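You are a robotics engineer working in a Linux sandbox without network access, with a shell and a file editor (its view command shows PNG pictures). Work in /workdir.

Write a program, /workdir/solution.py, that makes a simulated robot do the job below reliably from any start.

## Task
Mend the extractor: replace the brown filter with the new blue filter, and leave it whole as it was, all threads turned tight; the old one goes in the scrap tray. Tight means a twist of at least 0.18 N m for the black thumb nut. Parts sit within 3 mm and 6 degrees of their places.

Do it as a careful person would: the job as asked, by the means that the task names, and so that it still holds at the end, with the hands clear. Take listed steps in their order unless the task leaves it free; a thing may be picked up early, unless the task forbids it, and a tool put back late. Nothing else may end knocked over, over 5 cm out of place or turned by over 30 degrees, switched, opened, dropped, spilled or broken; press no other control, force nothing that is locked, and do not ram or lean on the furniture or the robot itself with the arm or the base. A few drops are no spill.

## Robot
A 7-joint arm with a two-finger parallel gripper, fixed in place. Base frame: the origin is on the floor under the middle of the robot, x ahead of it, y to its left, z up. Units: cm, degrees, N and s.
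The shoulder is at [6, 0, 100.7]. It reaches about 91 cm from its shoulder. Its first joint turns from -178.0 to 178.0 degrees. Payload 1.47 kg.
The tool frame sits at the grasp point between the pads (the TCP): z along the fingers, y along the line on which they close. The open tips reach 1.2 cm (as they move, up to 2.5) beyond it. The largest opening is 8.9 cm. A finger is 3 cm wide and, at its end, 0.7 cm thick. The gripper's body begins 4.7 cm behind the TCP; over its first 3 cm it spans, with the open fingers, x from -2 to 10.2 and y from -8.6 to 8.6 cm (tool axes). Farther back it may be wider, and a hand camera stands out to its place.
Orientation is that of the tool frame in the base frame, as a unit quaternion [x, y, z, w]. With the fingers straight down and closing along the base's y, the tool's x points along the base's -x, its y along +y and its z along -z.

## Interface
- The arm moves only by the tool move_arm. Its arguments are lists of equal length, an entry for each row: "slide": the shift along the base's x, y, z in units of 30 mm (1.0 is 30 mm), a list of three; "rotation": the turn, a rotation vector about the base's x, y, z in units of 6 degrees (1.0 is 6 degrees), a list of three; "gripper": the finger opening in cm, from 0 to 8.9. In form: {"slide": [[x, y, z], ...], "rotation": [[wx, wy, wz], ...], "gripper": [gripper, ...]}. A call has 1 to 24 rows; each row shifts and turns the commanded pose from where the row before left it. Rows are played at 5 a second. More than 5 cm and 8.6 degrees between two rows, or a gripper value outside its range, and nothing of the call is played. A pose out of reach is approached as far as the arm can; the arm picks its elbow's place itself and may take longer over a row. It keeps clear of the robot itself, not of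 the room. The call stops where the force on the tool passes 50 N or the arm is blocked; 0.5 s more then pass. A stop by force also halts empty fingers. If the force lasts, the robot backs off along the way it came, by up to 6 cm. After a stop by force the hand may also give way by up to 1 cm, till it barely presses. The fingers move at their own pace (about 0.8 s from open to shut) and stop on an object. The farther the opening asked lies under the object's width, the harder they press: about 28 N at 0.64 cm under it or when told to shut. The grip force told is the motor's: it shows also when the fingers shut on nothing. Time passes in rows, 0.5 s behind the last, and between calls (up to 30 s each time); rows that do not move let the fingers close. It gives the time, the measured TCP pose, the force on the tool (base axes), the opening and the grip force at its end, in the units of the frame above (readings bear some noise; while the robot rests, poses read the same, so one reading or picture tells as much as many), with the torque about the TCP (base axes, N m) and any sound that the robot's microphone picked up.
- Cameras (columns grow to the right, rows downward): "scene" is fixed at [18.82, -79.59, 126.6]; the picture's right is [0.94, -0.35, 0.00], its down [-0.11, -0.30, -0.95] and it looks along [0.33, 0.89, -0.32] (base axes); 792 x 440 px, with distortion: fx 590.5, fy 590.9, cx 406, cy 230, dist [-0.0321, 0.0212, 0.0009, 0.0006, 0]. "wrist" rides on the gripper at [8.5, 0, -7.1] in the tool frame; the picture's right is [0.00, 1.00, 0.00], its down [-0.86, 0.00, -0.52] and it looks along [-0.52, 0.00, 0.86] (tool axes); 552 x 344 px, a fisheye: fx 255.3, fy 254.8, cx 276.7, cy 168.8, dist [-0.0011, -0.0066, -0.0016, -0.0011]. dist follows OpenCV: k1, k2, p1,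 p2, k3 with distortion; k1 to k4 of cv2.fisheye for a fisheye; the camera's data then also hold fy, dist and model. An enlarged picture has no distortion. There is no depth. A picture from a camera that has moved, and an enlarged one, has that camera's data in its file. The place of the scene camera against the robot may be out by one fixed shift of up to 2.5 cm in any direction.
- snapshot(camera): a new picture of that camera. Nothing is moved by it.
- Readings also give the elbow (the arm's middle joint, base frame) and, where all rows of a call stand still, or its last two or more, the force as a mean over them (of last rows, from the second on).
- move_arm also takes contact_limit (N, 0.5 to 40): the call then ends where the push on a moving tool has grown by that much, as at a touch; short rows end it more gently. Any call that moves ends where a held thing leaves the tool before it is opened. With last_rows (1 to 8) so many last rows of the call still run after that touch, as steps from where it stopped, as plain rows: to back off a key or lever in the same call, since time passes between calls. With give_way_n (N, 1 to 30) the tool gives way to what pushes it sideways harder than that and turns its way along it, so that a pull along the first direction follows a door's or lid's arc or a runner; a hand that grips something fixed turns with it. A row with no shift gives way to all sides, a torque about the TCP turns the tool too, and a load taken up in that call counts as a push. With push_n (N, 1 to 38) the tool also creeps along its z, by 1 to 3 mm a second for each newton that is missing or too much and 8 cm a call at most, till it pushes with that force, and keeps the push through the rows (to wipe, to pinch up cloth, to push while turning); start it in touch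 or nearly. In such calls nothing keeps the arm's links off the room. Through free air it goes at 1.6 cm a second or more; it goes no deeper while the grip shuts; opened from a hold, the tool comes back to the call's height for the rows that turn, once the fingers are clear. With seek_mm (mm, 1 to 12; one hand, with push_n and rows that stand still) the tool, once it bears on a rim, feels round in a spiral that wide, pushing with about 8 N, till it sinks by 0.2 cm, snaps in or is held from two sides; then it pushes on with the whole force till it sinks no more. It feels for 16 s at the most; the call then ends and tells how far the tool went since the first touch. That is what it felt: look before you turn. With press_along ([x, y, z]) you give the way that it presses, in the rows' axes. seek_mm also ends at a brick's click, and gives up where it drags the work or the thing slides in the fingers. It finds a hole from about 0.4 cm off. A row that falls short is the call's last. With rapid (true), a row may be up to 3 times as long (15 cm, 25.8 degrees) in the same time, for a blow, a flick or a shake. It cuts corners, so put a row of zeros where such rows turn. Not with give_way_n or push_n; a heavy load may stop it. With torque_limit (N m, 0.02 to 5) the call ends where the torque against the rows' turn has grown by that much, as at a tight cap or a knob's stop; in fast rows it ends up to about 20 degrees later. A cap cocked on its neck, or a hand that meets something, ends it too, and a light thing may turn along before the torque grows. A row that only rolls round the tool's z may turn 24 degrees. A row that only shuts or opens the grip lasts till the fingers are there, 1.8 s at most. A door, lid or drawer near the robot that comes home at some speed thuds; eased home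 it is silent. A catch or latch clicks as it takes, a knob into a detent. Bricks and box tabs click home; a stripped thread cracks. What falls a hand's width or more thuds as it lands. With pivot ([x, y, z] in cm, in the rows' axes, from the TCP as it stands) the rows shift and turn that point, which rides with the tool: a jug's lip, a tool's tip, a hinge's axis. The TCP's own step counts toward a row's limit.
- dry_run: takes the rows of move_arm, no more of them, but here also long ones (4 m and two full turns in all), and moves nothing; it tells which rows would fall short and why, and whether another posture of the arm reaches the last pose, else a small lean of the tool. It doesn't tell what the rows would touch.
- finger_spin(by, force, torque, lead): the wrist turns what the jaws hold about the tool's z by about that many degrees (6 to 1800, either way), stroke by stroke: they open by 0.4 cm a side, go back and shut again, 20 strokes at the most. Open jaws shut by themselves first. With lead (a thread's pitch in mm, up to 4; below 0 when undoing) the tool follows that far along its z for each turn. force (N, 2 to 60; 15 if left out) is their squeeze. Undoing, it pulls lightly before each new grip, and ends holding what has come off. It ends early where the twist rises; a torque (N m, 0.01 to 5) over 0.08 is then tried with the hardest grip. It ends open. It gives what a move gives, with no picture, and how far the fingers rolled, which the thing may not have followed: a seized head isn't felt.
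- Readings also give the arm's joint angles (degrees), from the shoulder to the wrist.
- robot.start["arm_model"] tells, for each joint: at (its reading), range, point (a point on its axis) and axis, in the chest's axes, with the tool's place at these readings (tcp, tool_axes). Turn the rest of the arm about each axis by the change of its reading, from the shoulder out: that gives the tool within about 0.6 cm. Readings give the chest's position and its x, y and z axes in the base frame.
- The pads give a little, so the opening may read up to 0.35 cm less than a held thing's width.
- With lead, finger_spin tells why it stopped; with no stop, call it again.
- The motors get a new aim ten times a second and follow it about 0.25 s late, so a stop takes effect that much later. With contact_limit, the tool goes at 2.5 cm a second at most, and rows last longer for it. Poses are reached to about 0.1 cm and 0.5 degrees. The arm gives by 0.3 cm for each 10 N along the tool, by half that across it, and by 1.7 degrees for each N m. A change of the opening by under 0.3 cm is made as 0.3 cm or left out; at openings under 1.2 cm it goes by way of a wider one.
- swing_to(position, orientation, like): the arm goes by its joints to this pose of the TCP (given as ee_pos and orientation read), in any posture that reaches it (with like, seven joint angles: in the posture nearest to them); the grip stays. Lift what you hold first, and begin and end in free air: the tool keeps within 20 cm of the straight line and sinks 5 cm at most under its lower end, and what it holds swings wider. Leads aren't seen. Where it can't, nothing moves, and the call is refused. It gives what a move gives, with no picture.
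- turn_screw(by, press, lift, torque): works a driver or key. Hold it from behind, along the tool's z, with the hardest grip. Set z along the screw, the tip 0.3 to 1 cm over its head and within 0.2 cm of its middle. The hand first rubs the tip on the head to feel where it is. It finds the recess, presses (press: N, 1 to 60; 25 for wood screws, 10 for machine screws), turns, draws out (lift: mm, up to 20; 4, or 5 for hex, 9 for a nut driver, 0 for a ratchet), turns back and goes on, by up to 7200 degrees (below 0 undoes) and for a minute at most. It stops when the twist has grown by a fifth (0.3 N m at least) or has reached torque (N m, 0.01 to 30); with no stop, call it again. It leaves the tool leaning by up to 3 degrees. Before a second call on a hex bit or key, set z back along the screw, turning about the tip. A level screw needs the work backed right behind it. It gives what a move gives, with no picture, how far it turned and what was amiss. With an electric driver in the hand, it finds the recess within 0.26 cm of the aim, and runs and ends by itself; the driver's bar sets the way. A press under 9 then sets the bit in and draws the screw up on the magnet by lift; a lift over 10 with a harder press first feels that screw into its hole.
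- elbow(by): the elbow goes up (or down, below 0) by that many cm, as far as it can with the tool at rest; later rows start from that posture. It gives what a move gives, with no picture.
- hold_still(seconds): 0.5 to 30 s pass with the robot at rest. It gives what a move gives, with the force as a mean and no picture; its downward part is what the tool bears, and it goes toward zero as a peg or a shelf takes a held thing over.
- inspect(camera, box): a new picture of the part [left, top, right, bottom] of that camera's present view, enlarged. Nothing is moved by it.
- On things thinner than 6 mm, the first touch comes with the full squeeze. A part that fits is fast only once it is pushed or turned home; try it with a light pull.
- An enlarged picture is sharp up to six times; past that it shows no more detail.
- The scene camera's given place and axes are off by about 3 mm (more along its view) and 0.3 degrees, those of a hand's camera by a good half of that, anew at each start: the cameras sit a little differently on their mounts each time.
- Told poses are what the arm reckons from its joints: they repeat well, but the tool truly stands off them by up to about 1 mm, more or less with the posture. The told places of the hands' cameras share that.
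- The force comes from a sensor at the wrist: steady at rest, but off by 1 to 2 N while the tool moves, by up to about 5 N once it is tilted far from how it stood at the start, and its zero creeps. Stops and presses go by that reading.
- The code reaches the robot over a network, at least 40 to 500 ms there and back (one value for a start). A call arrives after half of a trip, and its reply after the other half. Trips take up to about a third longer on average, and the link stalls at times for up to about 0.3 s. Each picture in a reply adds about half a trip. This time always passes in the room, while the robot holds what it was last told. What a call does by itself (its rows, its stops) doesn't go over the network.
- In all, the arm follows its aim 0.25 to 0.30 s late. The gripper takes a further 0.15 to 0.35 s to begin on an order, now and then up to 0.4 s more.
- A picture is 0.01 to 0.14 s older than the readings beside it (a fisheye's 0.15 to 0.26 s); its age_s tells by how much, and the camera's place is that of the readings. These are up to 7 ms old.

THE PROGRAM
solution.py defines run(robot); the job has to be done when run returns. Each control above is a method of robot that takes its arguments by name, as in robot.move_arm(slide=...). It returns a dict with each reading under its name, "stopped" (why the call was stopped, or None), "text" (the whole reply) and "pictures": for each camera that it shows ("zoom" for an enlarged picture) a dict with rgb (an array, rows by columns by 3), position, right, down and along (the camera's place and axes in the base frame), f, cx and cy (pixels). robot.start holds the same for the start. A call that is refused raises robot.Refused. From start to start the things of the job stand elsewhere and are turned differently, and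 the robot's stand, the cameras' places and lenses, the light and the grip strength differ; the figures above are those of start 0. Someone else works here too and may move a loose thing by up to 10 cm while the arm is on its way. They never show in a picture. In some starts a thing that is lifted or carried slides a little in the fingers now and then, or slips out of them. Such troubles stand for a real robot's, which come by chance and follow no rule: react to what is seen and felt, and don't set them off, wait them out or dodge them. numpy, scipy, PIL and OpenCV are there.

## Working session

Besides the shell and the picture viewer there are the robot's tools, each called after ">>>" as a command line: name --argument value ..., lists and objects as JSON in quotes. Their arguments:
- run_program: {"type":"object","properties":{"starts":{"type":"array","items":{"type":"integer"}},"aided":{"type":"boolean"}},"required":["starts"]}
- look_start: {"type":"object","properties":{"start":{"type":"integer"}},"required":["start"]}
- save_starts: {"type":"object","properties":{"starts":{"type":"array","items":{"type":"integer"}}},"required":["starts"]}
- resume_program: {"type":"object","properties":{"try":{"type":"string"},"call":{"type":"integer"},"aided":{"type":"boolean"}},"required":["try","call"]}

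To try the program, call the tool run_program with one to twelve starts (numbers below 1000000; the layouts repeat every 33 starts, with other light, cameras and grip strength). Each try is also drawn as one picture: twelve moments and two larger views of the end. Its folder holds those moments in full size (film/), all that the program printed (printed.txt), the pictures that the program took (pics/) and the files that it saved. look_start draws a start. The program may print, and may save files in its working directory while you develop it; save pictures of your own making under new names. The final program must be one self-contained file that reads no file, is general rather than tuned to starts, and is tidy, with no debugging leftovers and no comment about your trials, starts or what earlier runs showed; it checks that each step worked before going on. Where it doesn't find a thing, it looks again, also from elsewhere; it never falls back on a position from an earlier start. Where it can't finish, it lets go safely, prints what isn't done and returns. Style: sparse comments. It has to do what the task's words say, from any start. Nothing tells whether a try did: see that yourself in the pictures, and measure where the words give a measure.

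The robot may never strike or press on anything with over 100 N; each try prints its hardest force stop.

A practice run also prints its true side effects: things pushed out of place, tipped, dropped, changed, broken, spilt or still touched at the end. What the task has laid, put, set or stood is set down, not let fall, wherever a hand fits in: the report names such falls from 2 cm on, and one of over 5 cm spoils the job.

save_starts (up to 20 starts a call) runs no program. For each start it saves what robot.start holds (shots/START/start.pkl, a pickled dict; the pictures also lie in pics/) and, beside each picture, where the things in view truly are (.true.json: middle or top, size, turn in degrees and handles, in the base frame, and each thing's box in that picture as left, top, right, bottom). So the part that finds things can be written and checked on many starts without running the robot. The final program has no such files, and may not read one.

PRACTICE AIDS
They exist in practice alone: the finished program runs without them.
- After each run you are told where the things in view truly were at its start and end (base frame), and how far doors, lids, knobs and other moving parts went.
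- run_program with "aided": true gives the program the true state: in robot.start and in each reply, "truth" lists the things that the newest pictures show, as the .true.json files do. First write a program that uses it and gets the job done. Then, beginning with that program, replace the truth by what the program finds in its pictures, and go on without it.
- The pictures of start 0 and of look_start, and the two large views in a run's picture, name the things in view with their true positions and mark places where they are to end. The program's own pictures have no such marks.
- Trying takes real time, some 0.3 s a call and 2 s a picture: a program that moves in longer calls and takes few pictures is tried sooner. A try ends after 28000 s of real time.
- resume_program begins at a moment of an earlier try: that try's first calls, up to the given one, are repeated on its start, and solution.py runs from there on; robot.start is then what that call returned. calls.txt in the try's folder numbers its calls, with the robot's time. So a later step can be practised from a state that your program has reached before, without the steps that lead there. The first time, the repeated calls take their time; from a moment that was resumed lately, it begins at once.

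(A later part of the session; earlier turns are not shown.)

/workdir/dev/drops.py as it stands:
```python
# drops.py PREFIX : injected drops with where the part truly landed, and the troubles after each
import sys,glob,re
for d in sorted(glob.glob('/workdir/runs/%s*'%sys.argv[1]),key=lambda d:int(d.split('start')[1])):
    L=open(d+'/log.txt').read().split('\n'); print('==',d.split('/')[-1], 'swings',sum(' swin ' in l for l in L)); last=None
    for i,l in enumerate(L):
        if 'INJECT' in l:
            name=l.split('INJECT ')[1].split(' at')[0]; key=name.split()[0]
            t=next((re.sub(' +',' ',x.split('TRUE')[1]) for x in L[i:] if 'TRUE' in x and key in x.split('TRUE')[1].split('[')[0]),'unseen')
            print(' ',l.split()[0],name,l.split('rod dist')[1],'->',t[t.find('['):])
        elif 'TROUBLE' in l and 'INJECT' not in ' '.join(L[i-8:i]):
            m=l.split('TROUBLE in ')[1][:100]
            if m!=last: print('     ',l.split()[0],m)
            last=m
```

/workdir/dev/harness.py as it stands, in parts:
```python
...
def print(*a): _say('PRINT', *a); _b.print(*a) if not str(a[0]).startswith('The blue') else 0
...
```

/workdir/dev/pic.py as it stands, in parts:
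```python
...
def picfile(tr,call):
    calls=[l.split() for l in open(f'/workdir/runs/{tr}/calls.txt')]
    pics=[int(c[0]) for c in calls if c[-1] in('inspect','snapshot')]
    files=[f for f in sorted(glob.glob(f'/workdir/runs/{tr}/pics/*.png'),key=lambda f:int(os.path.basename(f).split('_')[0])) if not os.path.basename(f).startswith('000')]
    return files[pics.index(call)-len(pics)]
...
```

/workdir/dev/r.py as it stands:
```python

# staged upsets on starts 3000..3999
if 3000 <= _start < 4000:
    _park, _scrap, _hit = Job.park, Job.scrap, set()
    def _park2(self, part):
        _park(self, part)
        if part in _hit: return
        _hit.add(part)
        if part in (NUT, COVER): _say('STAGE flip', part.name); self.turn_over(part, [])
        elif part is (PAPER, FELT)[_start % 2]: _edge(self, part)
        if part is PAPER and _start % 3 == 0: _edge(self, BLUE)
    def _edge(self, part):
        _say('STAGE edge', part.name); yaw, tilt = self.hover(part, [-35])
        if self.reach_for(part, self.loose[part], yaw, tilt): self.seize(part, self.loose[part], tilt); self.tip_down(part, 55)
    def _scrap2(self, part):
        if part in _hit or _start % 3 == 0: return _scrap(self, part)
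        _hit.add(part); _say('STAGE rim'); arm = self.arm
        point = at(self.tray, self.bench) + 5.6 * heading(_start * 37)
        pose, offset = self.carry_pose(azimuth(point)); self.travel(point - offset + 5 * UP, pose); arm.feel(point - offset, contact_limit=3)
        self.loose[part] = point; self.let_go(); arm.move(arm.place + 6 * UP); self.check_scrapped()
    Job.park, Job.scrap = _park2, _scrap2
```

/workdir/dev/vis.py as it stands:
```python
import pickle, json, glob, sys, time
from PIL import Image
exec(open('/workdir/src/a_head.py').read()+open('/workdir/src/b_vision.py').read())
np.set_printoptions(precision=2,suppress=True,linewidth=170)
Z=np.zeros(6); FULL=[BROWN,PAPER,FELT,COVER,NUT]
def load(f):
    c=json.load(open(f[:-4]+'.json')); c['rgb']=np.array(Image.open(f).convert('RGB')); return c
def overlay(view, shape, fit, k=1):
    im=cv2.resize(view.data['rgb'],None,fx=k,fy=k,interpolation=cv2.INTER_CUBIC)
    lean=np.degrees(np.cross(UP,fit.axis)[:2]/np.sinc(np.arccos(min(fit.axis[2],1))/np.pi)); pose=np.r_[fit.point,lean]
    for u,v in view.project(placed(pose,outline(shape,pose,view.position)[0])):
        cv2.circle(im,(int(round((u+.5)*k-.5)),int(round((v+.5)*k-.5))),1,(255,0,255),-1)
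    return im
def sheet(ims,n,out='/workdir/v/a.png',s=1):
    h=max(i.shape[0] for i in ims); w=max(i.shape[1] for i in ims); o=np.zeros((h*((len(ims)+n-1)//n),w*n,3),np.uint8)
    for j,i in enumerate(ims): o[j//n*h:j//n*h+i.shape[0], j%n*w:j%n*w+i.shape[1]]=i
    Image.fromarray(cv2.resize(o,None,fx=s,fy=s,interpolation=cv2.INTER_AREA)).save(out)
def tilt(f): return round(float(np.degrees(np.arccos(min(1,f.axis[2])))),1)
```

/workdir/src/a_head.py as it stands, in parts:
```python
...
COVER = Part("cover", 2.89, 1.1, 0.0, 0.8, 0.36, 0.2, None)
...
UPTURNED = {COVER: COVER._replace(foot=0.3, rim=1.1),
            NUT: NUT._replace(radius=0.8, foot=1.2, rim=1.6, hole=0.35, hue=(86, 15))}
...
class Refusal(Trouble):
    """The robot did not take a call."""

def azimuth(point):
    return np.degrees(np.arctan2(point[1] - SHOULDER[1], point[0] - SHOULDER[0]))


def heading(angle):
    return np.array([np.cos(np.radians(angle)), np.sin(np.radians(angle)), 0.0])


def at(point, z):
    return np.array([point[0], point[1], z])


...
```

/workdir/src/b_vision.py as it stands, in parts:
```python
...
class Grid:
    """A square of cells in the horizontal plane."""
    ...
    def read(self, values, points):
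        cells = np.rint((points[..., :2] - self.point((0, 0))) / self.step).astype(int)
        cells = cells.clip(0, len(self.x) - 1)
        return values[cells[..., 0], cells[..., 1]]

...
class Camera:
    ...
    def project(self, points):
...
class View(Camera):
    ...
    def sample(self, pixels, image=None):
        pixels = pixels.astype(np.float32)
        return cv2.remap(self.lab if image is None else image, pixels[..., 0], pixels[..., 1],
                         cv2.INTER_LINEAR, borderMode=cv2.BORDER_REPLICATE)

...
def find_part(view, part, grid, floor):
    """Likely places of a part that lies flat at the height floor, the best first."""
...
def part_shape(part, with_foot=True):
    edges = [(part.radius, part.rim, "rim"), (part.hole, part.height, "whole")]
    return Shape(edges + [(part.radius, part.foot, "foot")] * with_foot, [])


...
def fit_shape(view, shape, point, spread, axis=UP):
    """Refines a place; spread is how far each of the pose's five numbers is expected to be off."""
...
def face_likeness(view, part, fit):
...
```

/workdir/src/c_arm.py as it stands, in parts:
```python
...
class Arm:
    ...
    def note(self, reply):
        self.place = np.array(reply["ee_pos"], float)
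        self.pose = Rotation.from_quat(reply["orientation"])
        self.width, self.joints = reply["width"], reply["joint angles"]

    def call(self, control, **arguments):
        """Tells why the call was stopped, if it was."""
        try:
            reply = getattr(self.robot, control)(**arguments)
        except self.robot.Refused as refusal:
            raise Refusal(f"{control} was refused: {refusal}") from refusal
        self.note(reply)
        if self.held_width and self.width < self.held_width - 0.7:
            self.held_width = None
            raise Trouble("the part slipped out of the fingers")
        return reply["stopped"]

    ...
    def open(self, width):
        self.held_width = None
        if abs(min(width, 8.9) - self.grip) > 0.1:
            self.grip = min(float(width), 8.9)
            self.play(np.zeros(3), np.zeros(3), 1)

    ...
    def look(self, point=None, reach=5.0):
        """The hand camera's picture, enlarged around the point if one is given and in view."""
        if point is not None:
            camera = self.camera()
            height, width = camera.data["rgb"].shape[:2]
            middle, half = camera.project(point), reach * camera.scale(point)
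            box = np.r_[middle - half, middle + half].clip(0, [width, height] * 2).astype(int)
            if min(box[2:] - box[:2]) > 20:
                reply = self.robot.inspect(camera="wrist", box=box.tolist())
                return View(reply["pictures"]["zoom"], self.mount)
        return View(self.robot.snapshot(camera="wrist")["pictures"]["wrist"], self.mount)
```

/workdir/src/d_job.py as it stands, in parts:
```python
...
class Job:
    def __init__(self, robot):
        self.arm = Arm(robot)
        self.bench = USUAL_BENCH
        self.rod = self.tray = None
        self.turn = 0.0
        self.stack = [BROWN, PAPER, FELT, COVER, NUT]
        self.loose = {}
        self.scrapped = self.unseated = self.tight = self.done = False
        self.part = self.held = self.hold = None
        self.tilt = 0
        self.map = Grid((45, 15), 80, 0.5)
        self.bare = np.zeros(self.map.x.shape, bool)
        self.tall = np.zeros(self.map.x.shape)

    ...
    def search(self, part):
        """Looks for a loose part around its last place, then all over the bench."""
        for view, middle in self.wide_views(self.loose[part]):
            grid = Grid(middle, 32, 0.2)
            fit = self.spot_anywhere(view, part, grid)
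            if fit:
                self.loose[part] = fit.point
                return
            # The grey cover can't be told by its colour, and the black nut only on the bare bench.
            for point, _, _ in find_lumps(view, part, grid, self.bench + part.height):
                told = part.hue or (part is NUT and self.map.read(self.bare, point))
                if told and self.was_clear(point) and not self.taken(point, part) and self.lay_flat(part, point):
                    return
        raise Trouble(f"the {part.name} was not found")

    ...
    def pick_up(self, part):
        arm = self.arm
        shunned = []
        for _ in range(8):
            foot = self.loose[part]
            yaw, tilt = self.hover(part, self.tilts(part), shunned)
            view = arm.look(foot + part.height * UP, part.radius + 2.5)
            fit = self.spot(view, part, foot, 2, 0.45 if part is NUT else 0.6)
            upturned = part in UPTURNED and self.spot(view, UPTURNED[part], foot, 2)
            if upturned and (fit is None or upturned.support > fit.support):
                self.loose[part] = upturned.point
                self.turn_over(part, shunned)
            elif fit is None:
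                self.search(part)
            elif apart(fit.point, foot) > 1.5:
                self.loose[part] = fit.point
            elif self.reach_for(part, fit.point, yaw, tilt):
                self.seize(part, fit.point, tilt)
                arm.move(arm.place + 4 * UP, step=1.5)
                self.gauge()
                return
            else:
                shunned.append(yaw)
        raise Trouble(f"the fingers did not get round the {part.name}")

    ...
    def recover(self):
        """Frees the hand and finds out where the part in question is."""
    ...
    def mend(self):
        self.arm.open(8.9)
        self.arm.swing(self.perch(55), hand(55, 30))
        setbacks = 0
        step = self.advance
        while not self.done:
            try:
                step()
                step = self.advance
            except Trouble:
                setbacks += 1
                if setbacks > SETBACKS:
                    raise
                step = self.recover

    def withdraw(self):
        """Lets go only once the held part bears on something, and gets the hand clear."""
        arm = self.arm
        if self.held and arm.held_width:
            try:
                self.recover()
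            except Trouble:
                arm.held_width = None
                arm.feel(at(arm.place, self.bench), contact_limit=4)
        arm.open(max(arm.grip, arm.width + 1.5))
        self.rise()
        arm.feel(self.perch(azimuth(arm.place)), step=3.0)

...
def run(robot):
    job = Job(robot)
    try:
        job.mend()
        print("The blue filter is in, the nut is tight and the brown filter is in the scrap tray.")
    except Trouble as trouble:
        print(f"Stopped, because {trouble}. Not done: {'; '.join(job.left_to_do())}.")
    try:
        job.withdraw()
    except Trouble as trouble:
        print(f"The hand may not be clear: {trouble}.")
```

>>> run_program --starts '[1508,1509,1510,1511,1512,1513]' --aided true

```text
start 1508: the program ran to its end; ended at 853 s after 285 calls; force stops 0; side effects: none; picture: runs/027_start1508/film.png
truly, at the start (base frame, cm): white fume extractor middle [57.7, 35.6, 81.3], turned -157.0 degrees; blue filter middle [63.5, 56.5, 75.7], turned -96.0 degrees; pleated paper filter middle [57.7, 35.6, 83.4], turned -157.0 degrees; green felt filter middle [57.7, 35.6, 85.4], turned -157.0 degrees; grey filter cover middle [57.7, 35.6, 86.7], turned -157.0 degrees; black thumb nut middle [57.7, 35.6, 88.1], turned -157.0 degrees; brown filter middle [57.7, 35.6, 80.9], turned -157.0 degrees; scrap tray top [58.0, 9.6, 74.4], turned -97.0 degrees; scrap tray middle [58.0, 9.6, 75.2], turned -97.0 degrees
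truly, at the end (base frame, cm): white fume extractor middle [57.7, 35.6, 81.3], turned -157.0 degrees; blue filter middle [57.7, 35.7, 80.9], turned -105.0 degrees; pleated paper filter middle [57.7, 35.6, 83.4], turned -156.0 degrees; green felt filter middle [57.6, 35.7, 85.4], turned -157.0 degrees; grey filter cover middle [57.6, 35.7, 86.7], turned -84.0 degrees; black thumb nut middle [57.7, 35.6, 88.1], turned -166.0 degrees; brown filter middle [58.1, 9.7, 75.7], turned 179.0 degrees; scrap tray top [58.0, 9.6, 74.4], turned -97.0 degrees; scrap tray middle [58.0, 9.6, 75.2], turned -97.0 degrees
1508 calls 285 sim 852.8 done True troubles 3 ['586:the part slipped out of the fingers']

start 1509: the program ran to its end; ended at 1070 s after 879 calls; force stops 0; side effects: ex lid on the floor; picture: runs/027_start1509/film.png
truly, at the start (base frame, cm): white fume extractor middle [59.6, 29.6, 81.3], turned -120.0 degrees; blue filter middle [53.9, 60.3, 75.7], turned -82.0 degrees; pleated paper filter middle [59.6, 29.6, 83.4], turned -120.0 degrees; green felt filter middle [59.6, 29.6, 85.4], turned -120.0 degrees; grey filter cover middle [59.6, 29.6, 86.7], turned -120.0 degrees; black thumb nut middle [59.6, 29.6, 88.1], turned -120.0 degrees; brown filter middle [59.6, 29.6, 80.9], turned -120.0 degrees; scrap tray top [59.5, 10.3, 74.4], turned -105.0 degrees; spares tray middle [53.9, 60.3, 74.6], turned -82.0 degrees; scrap tray middle [59.5, 10.3, 75.2], turned -105.0 degrees
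truly, at the end (base frame, cm): white fume extractor middle [59.6, 29.6, 81.3], turned -120.0 degrees; blue filter middle [53.9, 60.3, 75.7], turned -82.0 degrees; pleated paper filter middle [59.6, 29.6, 83.4], turned -120.0 degrees; green felt filter middle [59.6, 29.6, 85.4], turned -120.0 degrees; grey filter cover middle [32.9, 24.0, 0.6], turned 43.0 degrees; black thumb nut middle [50.2, 43.9, 74.8], turned -103.0 degrees; brown filter middle [59.6, 29.6, 80.9], turned -120.0 degrees; scrap tray top [59.5, 10.3, 74.4], turned -105.0 degrees
Stopped, because the cover was not found. Not done: put the brown filter in the scrap tray; put the blue filter in its place on the rod; put the paper filter in its place on the rod; put the felt filter in its place on the rod; put the cover in its place on the rod; put the thumb nut in its place on the rod; tighten the nut.
1509 calls 879 sim 1069.5 done False troubles 11 ['1062:the cover was not found']

start 1510: the program ran to its end; ended at 884 s after 308 calls; force stops 0; side effects: none; picture: runs/027_start1510/film.png
truly, at the start (base frame, cm): white fume extractor middle [52.6, 23.2, 81.3], turned -132.0 degrees; blue filter middle [60.0, 53.7, 75.7], turned -99.0 degrees; pleated paper filter middle [52.6, 23.2, 83.4], turned -132.0 degrees; green felt filter middle [52.6, 23.2, 85.4], turned -132.0 degrees; grey filter cover middle [52.6, 23.2, 86.7], turned -132.0 degrees; black thumb nut middle [52.6, 23.2, 88.1], turned -132.0 degrees; brown filter middle [52.6, 23.2, 80.9], turned -132.0 degrees; scrap tray top [62.8, 1.6, 74.4], turned -80.0 degrees; scrap tray middle [62.8, 1.6, 75.2], turned -80.0 degrees
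truly, at the end (base frame, cm): white fume extractor middle [52.6, 23.2, 81.3], turned -132.0 degrees; blue filter middle [52.6, 23.2, 80.9], turned -127.0 degrees; pleated paper filter middle [52.6, 23.1, 83.4], turned -132.0 degrees; green felt filter middle [52.6, 23.1, 85.4], turned -133.0 degrees; grey filter cover middle [52.6, 23.1, 86.7], turned 69.0 degrees; black thumb nut middle [52.6, 23.2, 88.1], turned -176.0 degrees; brown filter middle [63.0, 1.6, 75.7], turned -147.0 degrees; scrap tray top [62.8, 1.6, 74.4], turned -80.0 degrees; scrap tray middle [62.8, 1.6, 75.2], turned -80.0 degrees
1510 calls 308 sim 883.8 done True troubles 3 ['574:the part slipped out of the fingers']

start 1511: the program ran to its end; ended at 969 s after 323 calls; force stops 0; side effects: none; picture: runs/027_start1511/film.png
truly, at the start (base frame, cm): white fume extractor middle [41.2, 25.3, 81.3], turned -83.0 degrees; blue filter middle [49.3, 57.6, 75.7], turned -59.0 degrees; pleated paper filter middle [41.2, 25.3, 83.4], turned -83.0 degrees; green felt filter middle [41.2, 25.3, 85.4], turned -83.0 degrees; grey filter cover middle [41.2, 25.3, 86.7], turned -83.0 degrees; black thumb nut middle [41.2, 25.3, 88.1], turned -83.0 degrees; brown filter middle [41.2, 25.3, 80.9], turned -83.0 degrees; scrap tray top [50.4, 7.2, 74.4], turned -87.0 degrees
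truly, at the end (base frame, cm): white fume extractor middle [41.2, 25.3, 81.3], turned -82.0 degrees; blue filter middle [41.2, 25.4, 80.9], turned -126.0 degrees; pleated paper filter middle [41.3, 25.3, 83.4], turned -64.0 degrees; green felt filter middle [41.2, 25.3, 85.4], turned -82.0 degrees; grey filter cover middle [41.3, 25.3, 86.7], turned -88.0 degrees; black thumb nut middle [41.2, 25.3, 88.1], turned -119.0 degrees; brown filter middle [50.5, 7.2, 75.7], turned -69.0 degrees; scrap tray top [50.4, 7.2, 74.4], turned -87.0 degrees; extractor leaflet middle [77.5, 24.5, 87.3], turned -86.0 degrees; scrap tray middle [50.4, 7.2, 75.2], turned -87.0 degrees
1511 calls 323 sim 969.0 done True troubles 3 ['640:the part slipped out of the fingers']

start 1512: the program ran to its end; ended at 975 s after 304 calls; force stops 0; side effects: none; picture: runs/027_start1512/film.png
truly, at the start (base frame, cm): white fume extractor middle [63.0, 36.9, 81.3], turned -89.0 degrees; blue filter middle [59.7, 62.5, 75.7], turned -74.0 degrees; pleated paper filter middle [63.0, 36.9, 83.4], turned -89.0 degrees; green felt filter middle [63.0, 36.9, 85.4], turned -89.0 degrees; grey filter cover middle [63.0, 36.9, 86.7], turned -89.0 degrees; black thumb nut middle [63.0, 36.9, 88.1], turned -89.0 degrees; brown filter middle [63.0, 36.9, 80.9], turned -89.0 degrees; scrap tray top [54.8, 9.6, 74.4], turned -62.0 degrees; scrap tray middle [54.8, 9.6, 75.2], turned -62.0 degrees
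truly, at the end (base frame, cm): white fume extractor middle [63.1, 36.9, 81.3], turned -89.0 degrees; blue filter middle [63.1, 36.9, 80.9], turned -89.0 degrees; pleated paper filter middle [63.1, 36.9, 83.4], turned -90.0 degrees; green felt filter middle [63.1, 37.0, 85.4], turned -91.0 degrees; grey filter cover middle [63.1, 37.0, 86.7], turned 46.0 degrees; black thumb nut middle [63.1, 36.9, 88.1], turned -143.0 degrees; brown filter middle [54.9, 9.8, 75.7], turned -111.0 degrees; scrap tray top [54.8, 9.6, 74.4], turned -62.0 degrees; scrap tray middle [54.8, 9.6, 75.2], turned -62.0 degrees
1512 calls 304 sim 975.1 done True troubles 4 ['729:the thumb nut has slid in the fingers']

start 1513: the program ran to its end; ended at 913 s after 357 calls; force stops 0; side effects: none; picture: runs/027_start1513/film.png
truly, at the start (base frame, cm): white fume extractor middle [49.4, 28.5, 81.3], turned -144.0 degrees; blue filter middle [54.0, 62.2, 75.7], turned -94.0 degrees; pleated paper filter middle [49.4, 28.5, 83.4], turned -144.0 degrees; green felt filter middle [49.4, 28.5, 85.4], turned -144.0 degrees; grey filter cover middle [49.4, 28.5, 86.7], turned -144.0 degrees; black thumb nut middle [49.4, 28.5, 88.1], turned -144.0 degrees; brown filter middle [49.4, 28.5, 80.9], turned -144.0 degrees; scrap tray top [53.8, 4.3, 74.4], turned -101.0 degrees; scrap tray middle [53.8, 4.3, 75.2], turned -101.0 degrees
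truly, at the end (base frame, cm): white fume extractor middle [49.4, 28.5, 81.3], turned -144.0 degrees; blue filter middle [49.4, 28.6, 80.9], turned -123.0 degrees; pleated paper filter middle [49.4, 28.6, 83.4], turned -144.0 degrees; green felt filter middle [49.4, 28.6, 85.4], turned -144.0 degrees; grey filter cover middle [49.4, 28.6, 86.7], turned 162.0 degrees; black thumb nut middle [49.4, 28.5, 88.1], turned -2.0 degrees; brown filter middle [53.9, 4.2, 75.7], turned -162.0 degrees; scrap tray top [53.8, 4.3, 74.4], turned -101.0 degrees; scrap tray middle [53.8, 4.3, 75.2], turned -101.0 degrees; extractor leaflet middle [83.1, 22.9, 87.3], turned -73.0 degrees
1513 calls 357 sim 913.4 done True troubles 4 ['592:the cover does not sit on the stack']
```

```bash
cd /workdir && python3 dev/drops.py 027 | cut -c1-130 | head -60; grep -c "> turn_over" runs/027*/log.txt | tr '\n' ' '; for s in 1508 1510 1511 1512 1513; do grep "TRUE grey" runs/027_start$s/log.txt | tail -1 | cut -c20-; done; awk '$1>=560 && $1<=610' runs/027_start1513/log.txt | grep "> \|TRUE grey\|STOP\|TROUBLE\|< on_rod\|< sits" | cut -c1-150 | tail -32
```

```text
== 027_start1508 swings 1
  237.1 thumb nut  15.7 -> [65.1 26.6 74.8] yaw -163.0 tilt 0
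  263.3 cover  13.4 -> [47.8 21.1 74.6] yaw -120.0 tilt 180
  580.6 cover  16.3 -> [46.4 23.9 74.5] yaw -88.0 tilt 0
== 027_start1509 swings 1
  283.1 cover  9.0 -> [32.9 24. 0.6] yaw 43.0 tilt 180
      367.4 search the cover was not found
== 027_start1510 swings 1
  263.8 cover  10.4 -> [40.6 17.3 74.6] yaw -103.0 tilt 180
  528.4 cover  13.5 -> [44.8 11.3 74.6] yaw -44.0 tilt 180
  566.6 cover  15.6 -> [47.8 10. 74.6] yaw 78.0 tilt 180
== 027_start1511 swings 2
  246.7 thumb nut  15.5 -> [60.5 19.2 74.8] yaw 138.0 tilt 180
  599.8 cover  2.6 -> [46. 29.8 79.5] yaw -89.0 tilt 0
  634.3 cover  18.1 -> [48.9 35.3 74.5] yaw -83.0 tilt 0
== 027_start1512 swings 1
  289.2 cover  8.8 -> [45.1 45.9 74.5] yaw 50.0 tilt 0
  614.6 cover  11.4 -> [49.2 44.3 74.5] yaw 59.0 tilt 0
  692.1 thumb nut  5.8 -> [52.8 43.8 74.8] yaw -113.0 tilt 0
      729.4 over_rod the thumb nut has slid in the fingers
== 027_start1513 swings 1
  221.3 thumb nut  11.7 -> [50.6 35.9 79.8] yaw 50.0 tilt 0
  284.2 cover  8.5 -> [43.3 40.2 74.6] yaw 180.0 tilt 180
  547.0 cover  16.8 -> [43.7 42.9 74.6] yaw 118.0 tilt 180
      592.0 thread the cover does not sit on the stack
runs/027_start1508/log.txt:1 runs/027_start1509/log.txt:0 runs/027_start1510/log.txt:3 runs/027_start1511/log.txt:1 runs/027_start1512/log.txt:0 runs/027_start1513/log.txt:2 TRUE grey filter cover [57.6 35.7 86.7] yaw -84.0 tilt 0
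UE grey filter cover [52.6 23.1 86.7] yaw 69.0 tilt 0
UE grey filter cover [41.3 25.3 86.7] yaw -88.0 tilt 0
UE grey filter cover [63.1 37.  86.7] yaw 46.0 tilt 0
TRUE grey filter cover [49.4 28.6 86.7] yaw 162.0 tilt 0
 578.8       > gauge
 580.2             TRUE grey filter cover [49.4 28.5 91.8] yaw 102.0 tilt 180
 581.4             TRUE grey filter cover [49.3 28.4 89.3] yaw 102.0 tilt 180
 582.5             TRUE grey filter cover [49.4 28.5 89.2] yaw 102.0 tilt 180
 583.5             TRUE grey filter cover [49.4 28.5 89.3] yaw 102.0 tilt 180
 586.1           TRUE grey filter cover [49.4 28.5 87.6] yaw 102.0 tilt 180
 587.5           TRUE grey filter cover [49.4 28.5 86.9] yaw 102.0 tilt 180
 588.9     #264 move {'contact_limit': 4} [49.59 28.49 88.62] y33 t-0.2 F [0.3, 0.0, 0.4] Tz -0.02 w 5.8 j3/7 12.5 2.5 STOP row 4: contact
 588.9           TRUE grey filter cover [49.4 28.5 86.8] yaw 102.0 tilt 180
 592.0     > measure_rod 33.17 0
 592.0     < on_rod Fit([49.46 28.43 86.27] lean 0.1 sup 0.82) 
 592.0     < sits False 
 592.0   ! TROUBLE in thread the cover does not sit on the stack
 592.0 > recover
 593.3   > measure_rod 33.18 20
 594.8   < on_rod Fit([49.52 28.44 86.27] lean 0.2 sup 0.87) 
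 594.8   < sits False 
 594.8 > shift cover park
 594.8   > take_off cover
 594.8     > reach_onto_rod cover
 594.8       > measure_rod 33.19 0
 596.6       < on_rod Fit([49.48 28.41 86.19] lean 0.2 sup 0.86) 
 596.6       < sits True 
 596.6       > reach_for cover [49.47 28.41 85.96] 33.19 0
 603.1           TRUE grey filter cover [49.4 28.5 86.7] yaw 102.0 tilt 180
 603.1     > lift_clear
 605.3             TRUE grey filter cover [49.4 28.5 90. ] yaw 102.0 tilt 180
 605.3       > gauge
 605.3   > park cover
 605.3     > set_down [43.5  44.5  73.76]
 606.8             TRUE grey filter cover [49.4 28.5 92.1] yaw 102.0 tilt 180
 608.8             TRUE grey filter cover [43.4 44.5 92.1] yaw 119.0 tilt 179
```

```bash
cd /workdir && cat > dev/flip2.py <<'EOF'
exec(open('/workdir/dev/vis.py').read())
sys.path.insert(0,'/workdir/dev'); from pic import picfile
import re
from multiprocessing import Pool
def spot(view, part, near, reach, least, bench):
    fits = []
    for floor in {round(near[2], 1), round(bench + 0.2, 1)}:
        for point, _ in find_part(view, part, Grid(near, reach + part.radius + 2, 0.12), floor):
            fit = fit_shape(view, part_shape(part), at(point, floor), [1, 1, 0.3, 3, 3])
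            if fit.support > least and face_likeness(view, part, fit) > 0.4: fits.append(fit)
    return max(fits, key=lambda fit: fit.support, default=None)
def one(d):
    out=[]; tr=d.split('/')[-1]; L=open(d+'/log.txt').read().split('\n'); mount=Z; tilt=0; want=False; bench=74
    for i,l in enumerate(L):
        m=re.search(r'rod \[(.*)\] mount \[(.*)\]',l)
        if m: mount=np.array(m.group(2).split(),float); bench=float(m.group(1).split()[2])
        m=re.search(r'TRUE grey.* \[(.*)\] yaw \S+ tilt (\S+)',l)
        if m: tilt=float(m.group(2)); pos=np.array(m.group(1).split(),float)
        if '> hover' in l: want='hover cover [0' in l
        m=re.search(r'#(\d+) inspect',l)
        if m and want:
            want=False; v=View(load(picfile(tr,int(m.group(1)))),mount); near=at(pos,pos[2]-.55+bench-74)
            a,b=spot(v,COVER,near,2,.6,bench),spot(v,UPTURNED[COVER],near,2,.6,bench); x=None
            f,P=max(((a,COVER),(b,UPTURNED[COVER])),key=lambda q:q[0].support if q[0] else 0)
            if f:
                ring=0.25*np.array([heading(k) for k in range(0,360,30)]); hs=np.arange(-.4,.8,.05)
                dark=np.array([v.sample(v.project(f.point+(P.rim+h)*f.axis+np.array([ring,ring*1.3])))[...,0].mean() for h in hs]); w=np.maximum(dark.min()+0.3*np.ptp(dark)-dark,0); x=round(float(hs@w/w.sum()),2)
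            out.append((tilt,round(a.support,2) if a else 0,round(b.support,2) if b else 0,x,tr[4:],int(m.group(1))))
    return out
if __name__=='__main__':
    R=sum(Pool(2).map(one,[d for p in sys.argv[1:] for d in sorted(glob.glob('/workdir/runs/%s*'%p))]),[])
    up=[r for r in R if r[0]<20]; print(len(up),'upright: worst margin',sorted(up,key=lambda r:r[1]-r[2])[:3],'hole',sorted(r[3] or 9 for r in up))
    for r in R:
        if r[0]>20: print(r)
EOF
OMP_NUM_THREADS=1 python3 dev/flip2.py 020 025 026 027 | sed 's/np.float64//g'
```

```text
29 upright: worst margin [(0.0, 0, 0, None, 'start3005', 345), (0.0, (0.95), (0.82), 0.26, 'start3008', 352), (0.0, (0.9), (0.76), 0.27, 'start3002', 339)] hole [0.25, 0.25, 0.26, 0.26, 0.26, 0.26, 0.26, 0.26, 0.26, 0.26, 0.26, 0.26, 0.27, 0.27, 0.27, 0.27, 0.27, 0.27, 0.27, 0.28, 0.28, 0.28, 0.28, 0.28, 0.29, 0.29, 0.29, 0.29, 9]
(180.0, (0.8), (0.89), -0.02, 'start3000', 320)
(180.0, (0.84), (0.92), -0.0, 'start3001', 317)
(180.0, (0.78), (0.82), -0.08, 'start3002', 318)
(180.0, (0.7), (0.79), 0.01, 'start3003', 324)
(180.0, (0.78), (0.83), -0.07, 'start3004', 315)
(180.0, (0.75), (0.79), -0.01, 'start3005', 323)
(180.0, (0.81), (0.89), -0.01, 'start3007', 321)
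(180.0, (0.74), (0.79), -0.1, 'start3008', 329)
(180.0, (0.71), (0.8), -0.01, 'start1508', 200)
(180.0, (0.82), (0.92), 0.02, 'start1510', 193)
(180.0, (0.79), (0.89), 0.01, 'start1510', 213)
(180.0, (0.81), (0.91), 0.02, 'start1510', 234)
(180.0, (0.76), (0.79), -0.01, 'start1513', 226)
(180.0, (0.72), (0.72), 0.0, 'start1513', 248)
(180.0, (0.72), (0.78), -0.0, 'start1513', 288)
```

```bash
cd /workdir && python3 - <<'EOF'
def sub(f, a, b):
    s = open(f).read(); assert s.count(a) == 1, (f, a, s.count(a)); open(f, 'w').write(s.replace(a, b))
H, V, A, J = 'src/a_head.py', 'src/b_vision.py', 'src/c_arm.py', 'src/d_job.py'
sub(J, '''            upturned = part in UPTURNED and self.spot(view, UPTURNED[part], foot, 2)
            if upturned and (fit is None or upturned.support > fit.support):
''', '''            upturned = part in self.strayed and part in UPTURNED and self.spot(view, UPTURNED[part], foot, 2)
            if upturned and (fit is None or upturned.support > fit.support - 0.06):
''')
sub(J, '''        self.loose = {}
''', '''        self.loose, self.strayed = {}, set()
''')
sub(J, '''        """Looks for a loose part around its last place, then all over the bench."""
''', '''        """Looks for a loose part around its last place, then all over the bench."""
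        self.strayed.add(part)
''')
sub(H, '''def azimuth(point):''', '''# A picture that shows nothing of use can fail a fit with one of the latter two.
FAULTS = (Trouble, ValueError, IndexError)


def azimuth(point):''')
sub(J, '''                step = self.advance
            except Trouble:
''', '''                step = self.advance
            except FAULTS:
''')
sub(J, '''                self.recover()
            except Trouble:
''', '''                self.recover()
            except FAULTS:
''')
sub(J, '''    except Trouble as trouble:
        print(f"Stopped''', '''    except FAULTS as trouble:
        print(f"Stopped''')
sub(A, '''    def call(self, control, **arguments):
        """Tells why the call was stopped, if it was."""
        try:
            reply = getattr(self.robot, control)(**arguments)
        except self.robot.Refused as refusal:
            raise Refusal(f"{control} was refused: {refusal}") from refusal
        self.note(reply)
''', '''    def ask(self, control, **arguments):
        try:
            return getattr(self.robot, control)(**arguments)
        except self.robot.Refused as refusal:
            raise Refusal(f"{control} was refused: {refusal}") from refusal

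    def call(self, control, **arguments):
        """Tells why the motion was stopped, if it was."""
        reply = self.ask(control, **arguments)
        self.note(reply)
''')
sub(A, '''                reply = self.robot.inspect(camera="wrist", box=box.tolist())
                return View(reply["pictures"]["zoom"], self.mount)
        return View(self.robot.snapshot(camera="wrist")["pictures"]["wrist"], self.mount)
''', '''                return View(self.ask("inspect", camera="wrist", box=box.tolist())["pictures"]["zoom"], self.mount)
        return View(self.ask("snapshot", camera="wrist")["pictures"]["wrist"], self.mount)
''')
EOF
sed -i 's/        if part in (NUT, COVER): _say(.STAGE flip., part.name); self.turn_over(part, \[\])/&; self.strayed.add(part)/' dev/r.py
dev/build.sh final; awk 'length>120{print FILENAME": "FNR": "length}' solution.py; wc -l solution.py; python3 - <<'EOF'
import ast,re
s=open('/workdir/solution.py').read(); t=ast.parse(s)
names=[n.name for n in ast.walk(t) if isinstance(n,(ast.FunctionDef,ast.ClassDef))]+[x.id for n in t.body if isinstance(n,ast.Assign) for y in n.targets for x in ast.walk(y) if isinstance(x,ast.Name)]+[a.asname or a.name for n in t.body if isinstance(n,(ast.Import,ast.ImportFrom)) for a in n.names]
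print('unused:',[n for n in names if len(re.findall(r'\b'+n+r'\b',s))<2])
EOF
grep -n "#" solution.py | cut -c1-150
```

```text
1283 solution.py
unused: ['run']
12:# foot and rim bound the outer wall; bite is where the finger tips end; all from the underside.
13:# hue is the middle and the spread of the colour's angle in Lab.
22:# What shows when they lie upside down: the cover's flat side, the nut's brass insert.
26:# The extractor and the trays, heights from the bench top.
33:# N m: well over the 0.18 asked for, and too little to turn the loose extractor along.
49:# A picture that shows nothing of use can fail a fit with one of the latter two.
77:# ---------------------------------------------------------------- pictures
287:# ---------------------------------------------------------------- fitting round outlines
289:# An edge is (radius, height, kind); a solid (radius, from, to) may hide it.
410:# ---------------------------------------------------------------- the arm
576:# ---------------------------------------------------------------- the job
593:    # ---- room to move
688:    # ---- getting to know the bench
743:    # ---- looking
832:            # The grey cover can't be told by its colour, and the black nut only on the bare bench.
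851:        # The black nut shows little of its outline against the fingers or a dark floor.
865:    # ---- taking
963:        # Leaning sideways keeps the wrist off the bench and well bent.
1027:    # ---- putting
1063:        # What slips on the way tends to roll on, so the way had better not lead to the front edge.
1174:    # ---- the steps
```

>>> run_program --starts '[40,41,42,43,44,45,46,47,48,49,50,51]'

```text
start 40: the program ran to its end; ended at 775 s after 245 calls; force stops 0; side effects: none; picture: runs/028_start40/film.png
truly, at the start (base frame, cm): white fume extractor middle [48.7, 47.5, 81.3], turned -110.0 degrees; blue filter middle [51.8, 64.7, 75.7], turned -103.0 degrees; pleated paper filter middle [48.7, 47.5, 83.4], turned -110.0 degrees; green felt filter middle [48.7, 47.5, 85.4], turned -110.0 degrees; grey filter cover middle [48.7, 47.5, 86.7], turned -110.0 degrees; black thumb nut middle [48.7, 47.5, 88.1], turned -110.0 degrees; brown filter middle [48.7, 47.5, 80.9], turned -110.0 degrees; scrap tray top [54.2, 18.9, 74.4], turned -103.0 degrees; scrap tray middle [54.2, 18.9, 75.2], turned -103.0 degrees
truly, at the end (base frame, cm): white fume extractor middle [48.7, 47.5, 81.3], turned -110.0 degrees; blue filter middle [48.7, 47.5, 80.9], turned -110.0 degrees; pleated paper filter middle [48.7, 47.4, 83.4], turned -109.0 degrees; green felt filter middle [48.7, 47.4, 85.4], turned -109.0 degrees; grey filter cover middle [48.7, 47.5, 86.7], turned -110.0 degrees; black thumb nut middle [48.7, 47.5, 88.1], turned -155.0 degrees; brown filter middle [54.2, 19.0, 75.7], turned -140.0 degrees; scrap tray top [54.2, 18.9, 74.4], turned -103.0 degrees; scrap tray middle [54.2, 18.9, 75.2], turned -103.0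 degrees; extractor leaflet middle [82.5, 41.4, 87.3], turned -87.0 degrees
The blue filter is in, the nut is tight and the brown filter is in the scrap tray.

start 41: the program ran to its end; ended at 742 s after 243 calls; force stops 0; side effects: none; picture: runs/028_start41/film.png
truly, at the start (base frame, cm): white fume extractor middle [41.4, 24.2, 81.3], turned -75.0 degrees; blue filter middle [53.9, 46.6, 75.7], turned -107.0 degrees; pleated paper filter middle [41.4, 24.2, 83.4], turned -75.0 degrees; green felt filter middle [41.4, 24.2, 85.4], turned -75.0 degrees; grey filter cover middle [41.4, 24.2, 86.7], turned -75.0 degrees; black thumb nut middle [41.4, 24.2, 88.1], turned -75.0 degrees; brown filter middle [41.4, 24.2, 80.9], turned -75.0 degrees; scrap tray top [50.2, -4.8, 74.4], turned -64.0 degrees; scrap tray middle [50.2, -4.8, 75.2], turned -64.0 degrees; spares tray middle [53.9, 46.6, 74.6], turned -107.0 degrees
truly, at the end (base frame, cm): white fume extractor middle [41.4, 24.2, 81.3], turned -75.0 degrees; blue filter middle [41.3, 24.2, 80.9], turned -167.0 degrees; pleated paper filter middle [41.3, 24.2, 83.4], turned -74.0 degrees; green felt filter middle [41.4, 24.2, 85.4], turned -74.0 degrees; grey filter cover middle [41.4, 24.2, 86.7], turned -74.0 degrees; black thumb nut middle [41.4, 24.2, 88.1], turned -112.0 degrees; brown filter middle [50.1, -4.5, 75.7], turned -85.0 degrees; scrap tray top [50.2, -4.8, 74.4], turned -64.0 degrees; scrap tray middle [50.2, -4.8, 75.2], turned -64.0 degrees; extractor leaflet middle [82.4, 12.8, 87.3], turned -93.0 degrees
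The blue filter is in, the nut is tight and the brown filter is in the scrap tray.

start 42: the program ran to its end; ended at 802 s after 251 calls; force stops 0; side effects: none; picture: runs/028_start42/film.png
truly, at the start (base frame, cm): white fume extractor middle [42.9, 29.7, 81.3], turned -121.0 degrees; blue filter middle [53.4, 55.8, 75.7], turned -111.0 degrees; pleated paper filter middle [42.9, 29.7, 83.4], turned -121.0 degrees; green felt filter middle [42.9, 29.7, 85.4], turned -121.0 degrees; grey filter cover middle [42.9, 29.7, 86.7], turned -121.0 degrees; black thumb nut middle [42.9, 29.7, 88.1], turned -121.0 degrees; brown filter middle [42.9, 29.7, 80.9], turned -121.0 degrees; scrap tray top [50.2, 0.9, 74.4], turned -61.0 degrees; scrap tray middle [50.2, 0.9, 75.2], turned -61.0 degrees
truly, at the end (base frame, cm): white fume extractor middle [42.9, 29.7, 81.3], turned -121.0 degrees; blue filter middle [42.9, 29.8, 80.9], turned -151.0 degrees; pleated paper filter middle [42.9, 29.7, 83.4], turned -120.0 degrees; green felt filter middle [42.9, 29.7, 85.4], turned -120.0 degrees; grey filter cover middle [42.9, 29.7, 86.7], turned -120.0 degrees; black thumb nut middle [42.9, 29.7, 88.1], turned -162.0 degrees; brown filter middle [50.3, 1.0, 75.7], turned -158.0 degrees; scrap tray top [50.2, 0.9, 74.4], turned -61.0 degrees; scrap tray middle [50.2, 0.9, 75.2], turned -61.0 degrees
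The blue filter is in, the nut is tight and the brown filter is in the scrap tray.

start 43: the program ran to its end; ended at 780 s after 246 calls; force stops 0; side effects: none; picture: runs/028_start43/film.png
truly, at the start (base frame, cm): white fume extractor middle [50.5, 26.3, 81.3], turned -32.0 degrees; blue filter middle [49.4, 55.9, 75.7], turned -118.0 degrees; pleated paper filter middle [50.5, 26.3, 83.4], turned -32.0 degrees; green felt filter middle [50.5, 26.3, 85.4], turned -32.0 degrees; grey filter cover middle [50.5, 26.3, 86.7], turned -32.0 degrees; black thumb nut middle [50.5, 26.3, 88.1], turned -32.0 degrees; brown filter middle [50.5, 26.3, 80.9], turned -32.0 degrees; scrap tray top [54.0, 7.5, 74.4], turned -79.0 degrees; scrap tray middle [54.0, 7.5, 75.2], turned -79.0 degrees
truly, at the end (base frame, cm): white fume extractor middle [50.5, 26.3, 81.3], turned -32.0 degrees; blue filter middle [50.5, 26.3, 80.9], turned -159.0 degrees; pleated paper filter middle [50.5, 26.3, 83.4], turned -32.0 degrees; green felt filter middle [50.5, 26.3, 85.4], turned -21.0 degrees; grey filter cover middle [50.5, 26.3, 86.7], turned -32.0 degrees; black thumb nut middle [50.5, 26.3, 88.1], turned -78.0 degrees; brown filter middle [54.1, 7.6, 75.7], turned -33.0 degrees; scrap tray top [54.0, 7.5, 74.4], turned -79.0 degrees; scrap tray middle [54.0, 7.5, 75.2], turned -79.0 degrees; extractor leaflet middle [78.6, 25.6, 87.3], turned -95.0 degrees
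The blue filter is in, the nut is tight and the brown filter is in the scrap tray.

start 44: the program ran to its end; ended at 778 s after 251 calls; force stops 0; side effects: none; picture: runs/028_start44/film.png
truly, at the start (base frame, cm): white fume extractor middle [66.1, 30.8, 81.3], turned -131.0 degrees; blue filter middle [62.3, 56.3, 75.7], turned -87.0 degrees; pleated paper filter middle [66.1, 30.8, 83.4], turned -131.0 degrees; green felt filter middle [66.1, 30.8, 85.4], turned -131.0 degrees; grey filter cover middle [66.1, 30.8, 86.7], turned -131.0 degrees; black thumb nut middle [66.1, 30.8, 88.1], turned -131.0 degrees; brown filter middle [66.1, 30.8, 80.9], turned -131.0 degrees; scrap tray top [64.1, 7.2, 74.4], turned -98.0 degrees; scrap tray middle [64.1, 7.2, 75.2], turned -98.0 degrees
truly, at the end (base frame, cm): white fume extractor middle [66.1, 30.8, 81.3], turned -131.0 degrees; blue filter middle [66.0, 30.9, 80.9], turned -105.0 degrees; pleated paper filter middle [66.1, 30.9, 83.4], turned -131.0 degrees; green felt filter middle [66.1, 30.9, 85.4], turned -131.0 degrees; grey filter cover middle [66.1, 30.9, 86.7], turned -131.0 degrees; black thumb nut middle [66.1, 30.8, 88.1], turned -176.0 degrees; brown filter middle [64.2, 7.3, 75.7], turned -152.0 degrees; scrap tray top [64.1, 7.2, 74.4], turned -98.0 degrees; scrap tray middle [64.1, 7.2, 75.2], turned -98.0 degrees; extractor leaflet middle [90.9, 20.7, 87.3], turned -78.0 degrees
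The blue filter is in, the nut is tight and the brown filter is in the scrap tray.

start 45: the program ran to its end; ended at 852 s after 244 calls; force stops 0; side effects: none; picture: runs/028_start45/film.png
truly, at the start (base frame, cm): white fume extractor middle [53.3, 19.3, 81.3], turned -84.0 degrees; blue filter middle [49.5, 45.5, 75.7], turned -60.0 degrees; pleated paper filter middle [53.3, 19.3, 83.4], turned -84.0 degrees; green felt filter middle [53.3, 19.3, 85.4], turned -84.0 degrees; grey filter cover middle [53.3, 19.3, 86.7], turned -84.0 degrees; black thumb nut middle [53.3, 19.3, 88.1], turned -84.0 degrees; brown filter middle [53.3, 19.3, 80.9], turned -84.0 degrees; scrap tray top [49.5, 2.5, 74.4], turned -104.0 degrees; scrap tray middle [49.5, 2.5, 75.2], turned -104.0 degrees
truly, at the end (base frame, cm): white fume extractor middle [53.3, 19.3, 81.3], turned -84.0 degrees; blue filter middle [53.3, 19.3, 80.9], turned -104.0 degrees; pleated paper filter middle [53.3, 19.4, 83.4], turned -83.0 degrees; green felt filter middle [53.3, 19.4, 85.4], turned -83.0 degrees; grey filter cover middle [53.3, 19.4, 86.7], turned -79.0 degrees; black thumb nut middle [53.3, 19.3, 88.1], turned -122.0 degrees; brown filter middle [49.7, 2.7, 75.7], turned -112.0 degrees; scrap tray top [49.5, 2.6, 74.4], turned -104.0 degrees; extractor leaflet middle [79.1, 11.1, 87.3], turned -79.0 degrees; scrap tray middle [49.5, 2.6, 75.2], turned -104.0 degrees
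The blue filter is in, the nut is tight and the brown filter is in the scrap tray.

start 46: the program ran to its end; ended at 810 s after 248 calls; force stops 0; side effects: none; picture: runs/028_start46/film.png
truly, at the start (base frame, cm): white fume extractor middle [49.3, 25.4, 81.3], turned -72.0 degrees; blue filter middle [53.3, 57.5, 75.7], turned -79.0 degrees; pleated paper filter middle [49.3, 25.4, 83.4], turned -72.0 degrees; green felt filter middle [49.3, 25.4, 85.4], turned -72.0 degrees; grey filter cover middle [49.3, 25.4, 86.7], turned -72.0 degrees; black thumb nut middle [49.3, 25.4, 88.1], turned -72.0 degrees; brown filter middle [49.3, 25.4, 80.9], turned -72.0 degrees; scrap tray top [52.0, 1.3, 74.4], turned -116.0 degrees; scrap tray middle [52.0, 1.3, 75.2], turned -116.0 degrees
truly, at the end (base frame, cm): white fume extractor middle [49.3, 25.4, 81.3], turned -73.0 degrees; blue filter middle [49.4, 25.4, 80.9], turned -119.0 degrees; pleated paper filter middle [49.4, 25.4, 83.4], turned -72.0 degrees; green felt filter middle [49.4, 25.4, 85.4], turned -72.0 degrees; grey filter cover middle [49.4, 25.4, 86.7], turned -72.0 degrees; black thumb nut middle [49.3, 25.4, 88.1], turned -110.0 degrees; brown filter middle [52.1, 1.2, 75.7], turned -79.0 degrees; scrap tray top [52.0, 1.3, 74.4], turned -116.0 degrees; scrap tray middle [52.0, 1.3, 75.2], turned -116.0 degrees; extractor leaflet middle [82.8, 18.7, 87.3], turned -87.0 degrees
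The blue filter is in, the nut is tight and the brown filter is in the scrap tray.

start 47: the program ran to its end; ended at 757 s after 238 calls; force stops 0; side effects: none; picture: runs/028_start47/film.png
truly, at the start (base frame, cm): white fume extractor middle [61.8, 37.0, 81.3], turned -84.0 degrees; blue filter middle [52.3, 72.5, 75.7], turned -61.0 degrees; pleated paper filter middle [61.8, 37.0, 83.4], turned -84.0 degrees; green felt filter middle [61.8, 37.0, 85.4], turned -84.0 degrees; grey filter cover middle [61.8, 37.0, 86.7], turned -84.0 degrees; black thumb nut middle [61.8, 37.0, 88.1], turned -84.0 degrees; brown filter middle [61.8, 37.0, 80.9], turned -84.0 degrees; scrap tray top [51.3, 18.3, 74.4], turned -102.0 degrees; scrap tray middle [51.3, 18.3, 75.2], turned -102.0 degrees
truly, at the end (base frame, cm): white fume extractor middle [61.8, 37.0, 81.3], turned -84.0 degrees; blue filter middle [61.9, 37.1, 80.9], turned -86.0 degrees; pleated paper filter middle [61.9, 37.1, 83.4], turned -84.0 degrees; green felt filter middle [61.8, 37.1, 85.4], turned -84.0 degrees; grey filter cover middle [61.8, 37.0, 86.7], turned -84.0 degrees; black thumb nut middle [61.8, 37.0, 88.1], turned -117.0 degrees; brown filter middle [51.2, 18.4, 75.7], turned -97.0 degrees; scrap tray top [51.3, 18.3, 74.4], turned -102.0 degrees; scrap tray middle [51.3, 18.3, 75.2], turned -102.0 degrees
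The blue filter is in, the nut is tight and the brown filter is in the scrap tray.

start 48: the program ran to its end; ended at 739 s after 239 calls; force stops 0; side effects: none; picture: runs/028_start48/film.png
truly, at the start (base frame, cm): white fume extractor middle [51.6, 19.7, 81.3], turned -68.0 degrees; blue filter middle [51.0, 54.3, 75.7], turned -115.0 degrees; pleated paper filter middle [51.6, 19.7, 83.4], turned -68.0 degrees; green felt filter middle [51.6, 19.7, 85.4], turned -68.0 degrees; grey filter cover middle [51.6, 19.7, 86.7], turned -68.0 degrees; black thumb nut middle [51.6, 19.7, 88.1], turned -68.0 degrees; brown filter middle [51.6, 19.7, 80.9], turned -68.0 degrees; scrap tray top [53.3, -1.2, 74.4], turned -99.0 degrees; scrap tray middle [53.3, -1.2, 75.2], turned -99.0 degrees
truly, at the end (base frame, cm): white fume extractor middle [51.6, 19.7, 81.3], turned -68.0 degrees; blue filter middle [51.6, 19.7, 80.9], turned -171.0 degrees; pleated paper filter middle [51.7, 19.7, 83.4], turned -68.0 degrees; green felt filter middle [51.7, 19.7, 85.4], turned -67.0 degrees; grey filter cover middle [51.6, 19.7, 86.7], turned -67.0 degrees; black thumb nut middle [51.6, 19.7, 88.1], turned -116.0 degrees; brown filter middle [53.3, -1.1, 75.7], turned -63.0 degrees; scrap tray top [53.3, -1.2, 74.4], turned -99.0 degrees; scrap tray middle [53.3, -1.2, 75.2], turned -99.0 degrees; extractor leaflet middle [80.7, 16.7, 87.3], turned -72.0 degrees
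The blue filter is in, the nut is tight and the brown filter is in the scrap tray.

start 49: the program ran to its end; ended at 755 s after 238 calls; force stops 0; side effects: none; picture: runs/028_start49/film.png
truly, at the start (base frame, cm): white fume extractor middle [54.9, 27.7, 81.3], turned -148.0 degrees; blue filter middle [53.9, 57.1, 75.7], turned -70.0 degrees; pleated paper filter middle [54.9, 27.7, 83.4], turned -148.0 degrees; green felt filter middle [54.9, 27.7, 85.4], turned -148.0 degrees; grey filter cover middle [54.9, 27.7, 86.7], turned -148.0 degrees; black thumb nut middle [54.9, 27.7, 88.1], turned -148.0 degrees; brown filter middle [54.9, 27.7, 80.9], turned -148.0 degrees; scrap tray top [51.7, 6.0, 74.4], turned -102.0 degrees
truly, at the end (base frame, cm): white fume extractor middle [54.9, 27.7, 81.3], turned -148.0 degrees; blue filter middle [54.9, 27.7, 80.9], turned -91.0 degrees; pleated paper filter middle [54.9, 27.7, 83.4], turned -148.0 degrees; green felt filter middle [54.9, 27.7, 85.4], turned -148.0 degrees; grey filter cover middle [54.9, 27.7, 86.7], turned -148.0 degrees; black thumb nut middle [54.9, 27.7, 88.1], turned -1.0 degrees; brown filter middle [51.7, 6.1, 75.7], turned -170.0 degrees; scrap tray top [51.7, 6.0, 74.4], turned -102.0 degrees; scrap tray middle [51.7, 6.0, 75.2], turned -102.0 degrees; extractor leaflet middle [80.2, 30.8, 87.3], turned -93.0 degrees
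The blue filter is in, the nut is tight and the brown filter is in the scrap tray.

start 50: the program ran to its end; ended at 801 s after 251 calls; force stops 0; side effects: none; picture: runs/028_start50/film.png
truly, at the start (base frame, cm): white fume extractor middle [58.4, 39.8, 81.3], turned -50.0 degrees; blue filter middle [55.9, 66.0, 75.7], turned -104.0 degrees; pleated paper filter middle [58.4, 39.8, 83.4], turned -50.0 degrees; green felt filter middle [58.4, 39.8, 85.4], turned -50.0 degrees; grey filter cover middle [58.4, 39.8, 86.7], turned -50.0 degrees; black thumb nut middle [58.4, 39.8, 88.1], turned -50.0 degrees; brown filter middle [58.4, 39.8, 80.9], turned -50.0 degrees; scrap tray top [57.4, 14.0, 74.4], turned -126.0 degrees
truly, at the end (base frame, cm): white fume extractor middle [58.4, 39.8, 81.3], turned -50.0 degrees; blue filter middle [58.4, 39.8, 80.9], turned -119.0 degrees; pleated paper filter middle [58.4, 39.8, 83.4], turned -42.0 degrees; green felt filter middle [58.4, 39.8, 85.4], turned -43.0 degrees; grey filter cover middle [58.4, 39.7, 86.7], turned -44.0 degrees; black thumb nut middle [58.4, 39.8, 88.1], turned -73.0 degrees; brown filter middle [57.3, 14.2, 75.7], turned -72.0 degrees; scrap tray top [57.4, 14.0, 74.4], turned -126.0 degrees; scrap tray middle [57.4, 14.0, 75.2], turned -126.0 degrees; extractor leaflet middle [84.7, 30.6, 87.3], turned -81.0 degrees
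The blue filter is in, the nut is tight and the brown filter is in the scrap tray.

start 51: the program ran to its end; ended at 809 s after 241 calls; force stops 0; side effects: none; picture: runs/028_start51/film.png
truly, at the start (base frame, cm): white fume extractor middle [47.3, 30.9, 81.3], turned -111.0 degrees; blue filter middle [49.9, 60.4, 75.7], turned -116.0 degrees; pleated paper filter middle [47.3, 30.9, 83.4], turned -111.0 degrees; green felt filter middle [47.3, 30.9, 85.4], turned -111.0 degrees; grey filter cover middle [47.3, 30.9, 86.7], turned -111.0 degrees; black thumb nut middle [47.3, 30.9, 88.1], turned -111.0 degrees; brown filter middle [47.3, 30.9, 80.9], turned -111.0 degrees; scrap tray top [52.6, 11.1, 74.4], turned -79.0 degrees; scrap tray middle [52.6, 11.1, 75.2], turned -79.0 degrees
truly, at the end (base frame, cm): white fume extractor middle [47.3, 30.9, 81.3], turned -111.0 degrees; blue filter middle [47.3, 30.9, 80.9], turned -154.0 degrees; pleated paper filter middle [47.3, 30.9, 83.4], turned -109.0 degrees; green felt filter middle [47.4, 30.9, 85.4], turned -110.0 degrees; grey filter cover middle [47.4, 30.9, 86.7], turned -111.0 degrees; black thumb nut middle [47.3, 30.9, 88.1], turned -147.0 degrees; brown filter middle [52.8, 11.4, 75.7], turned -114.0 degrees; scrap tray top [52.6, 11.1, 74.4], turned -79.0 degrees; scrap tray middle [52.6, 11.1, 75.2], turned -79.0 degrees
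The blue filter is in, the nut is tight and the brown filter is in the scrap tray.
```

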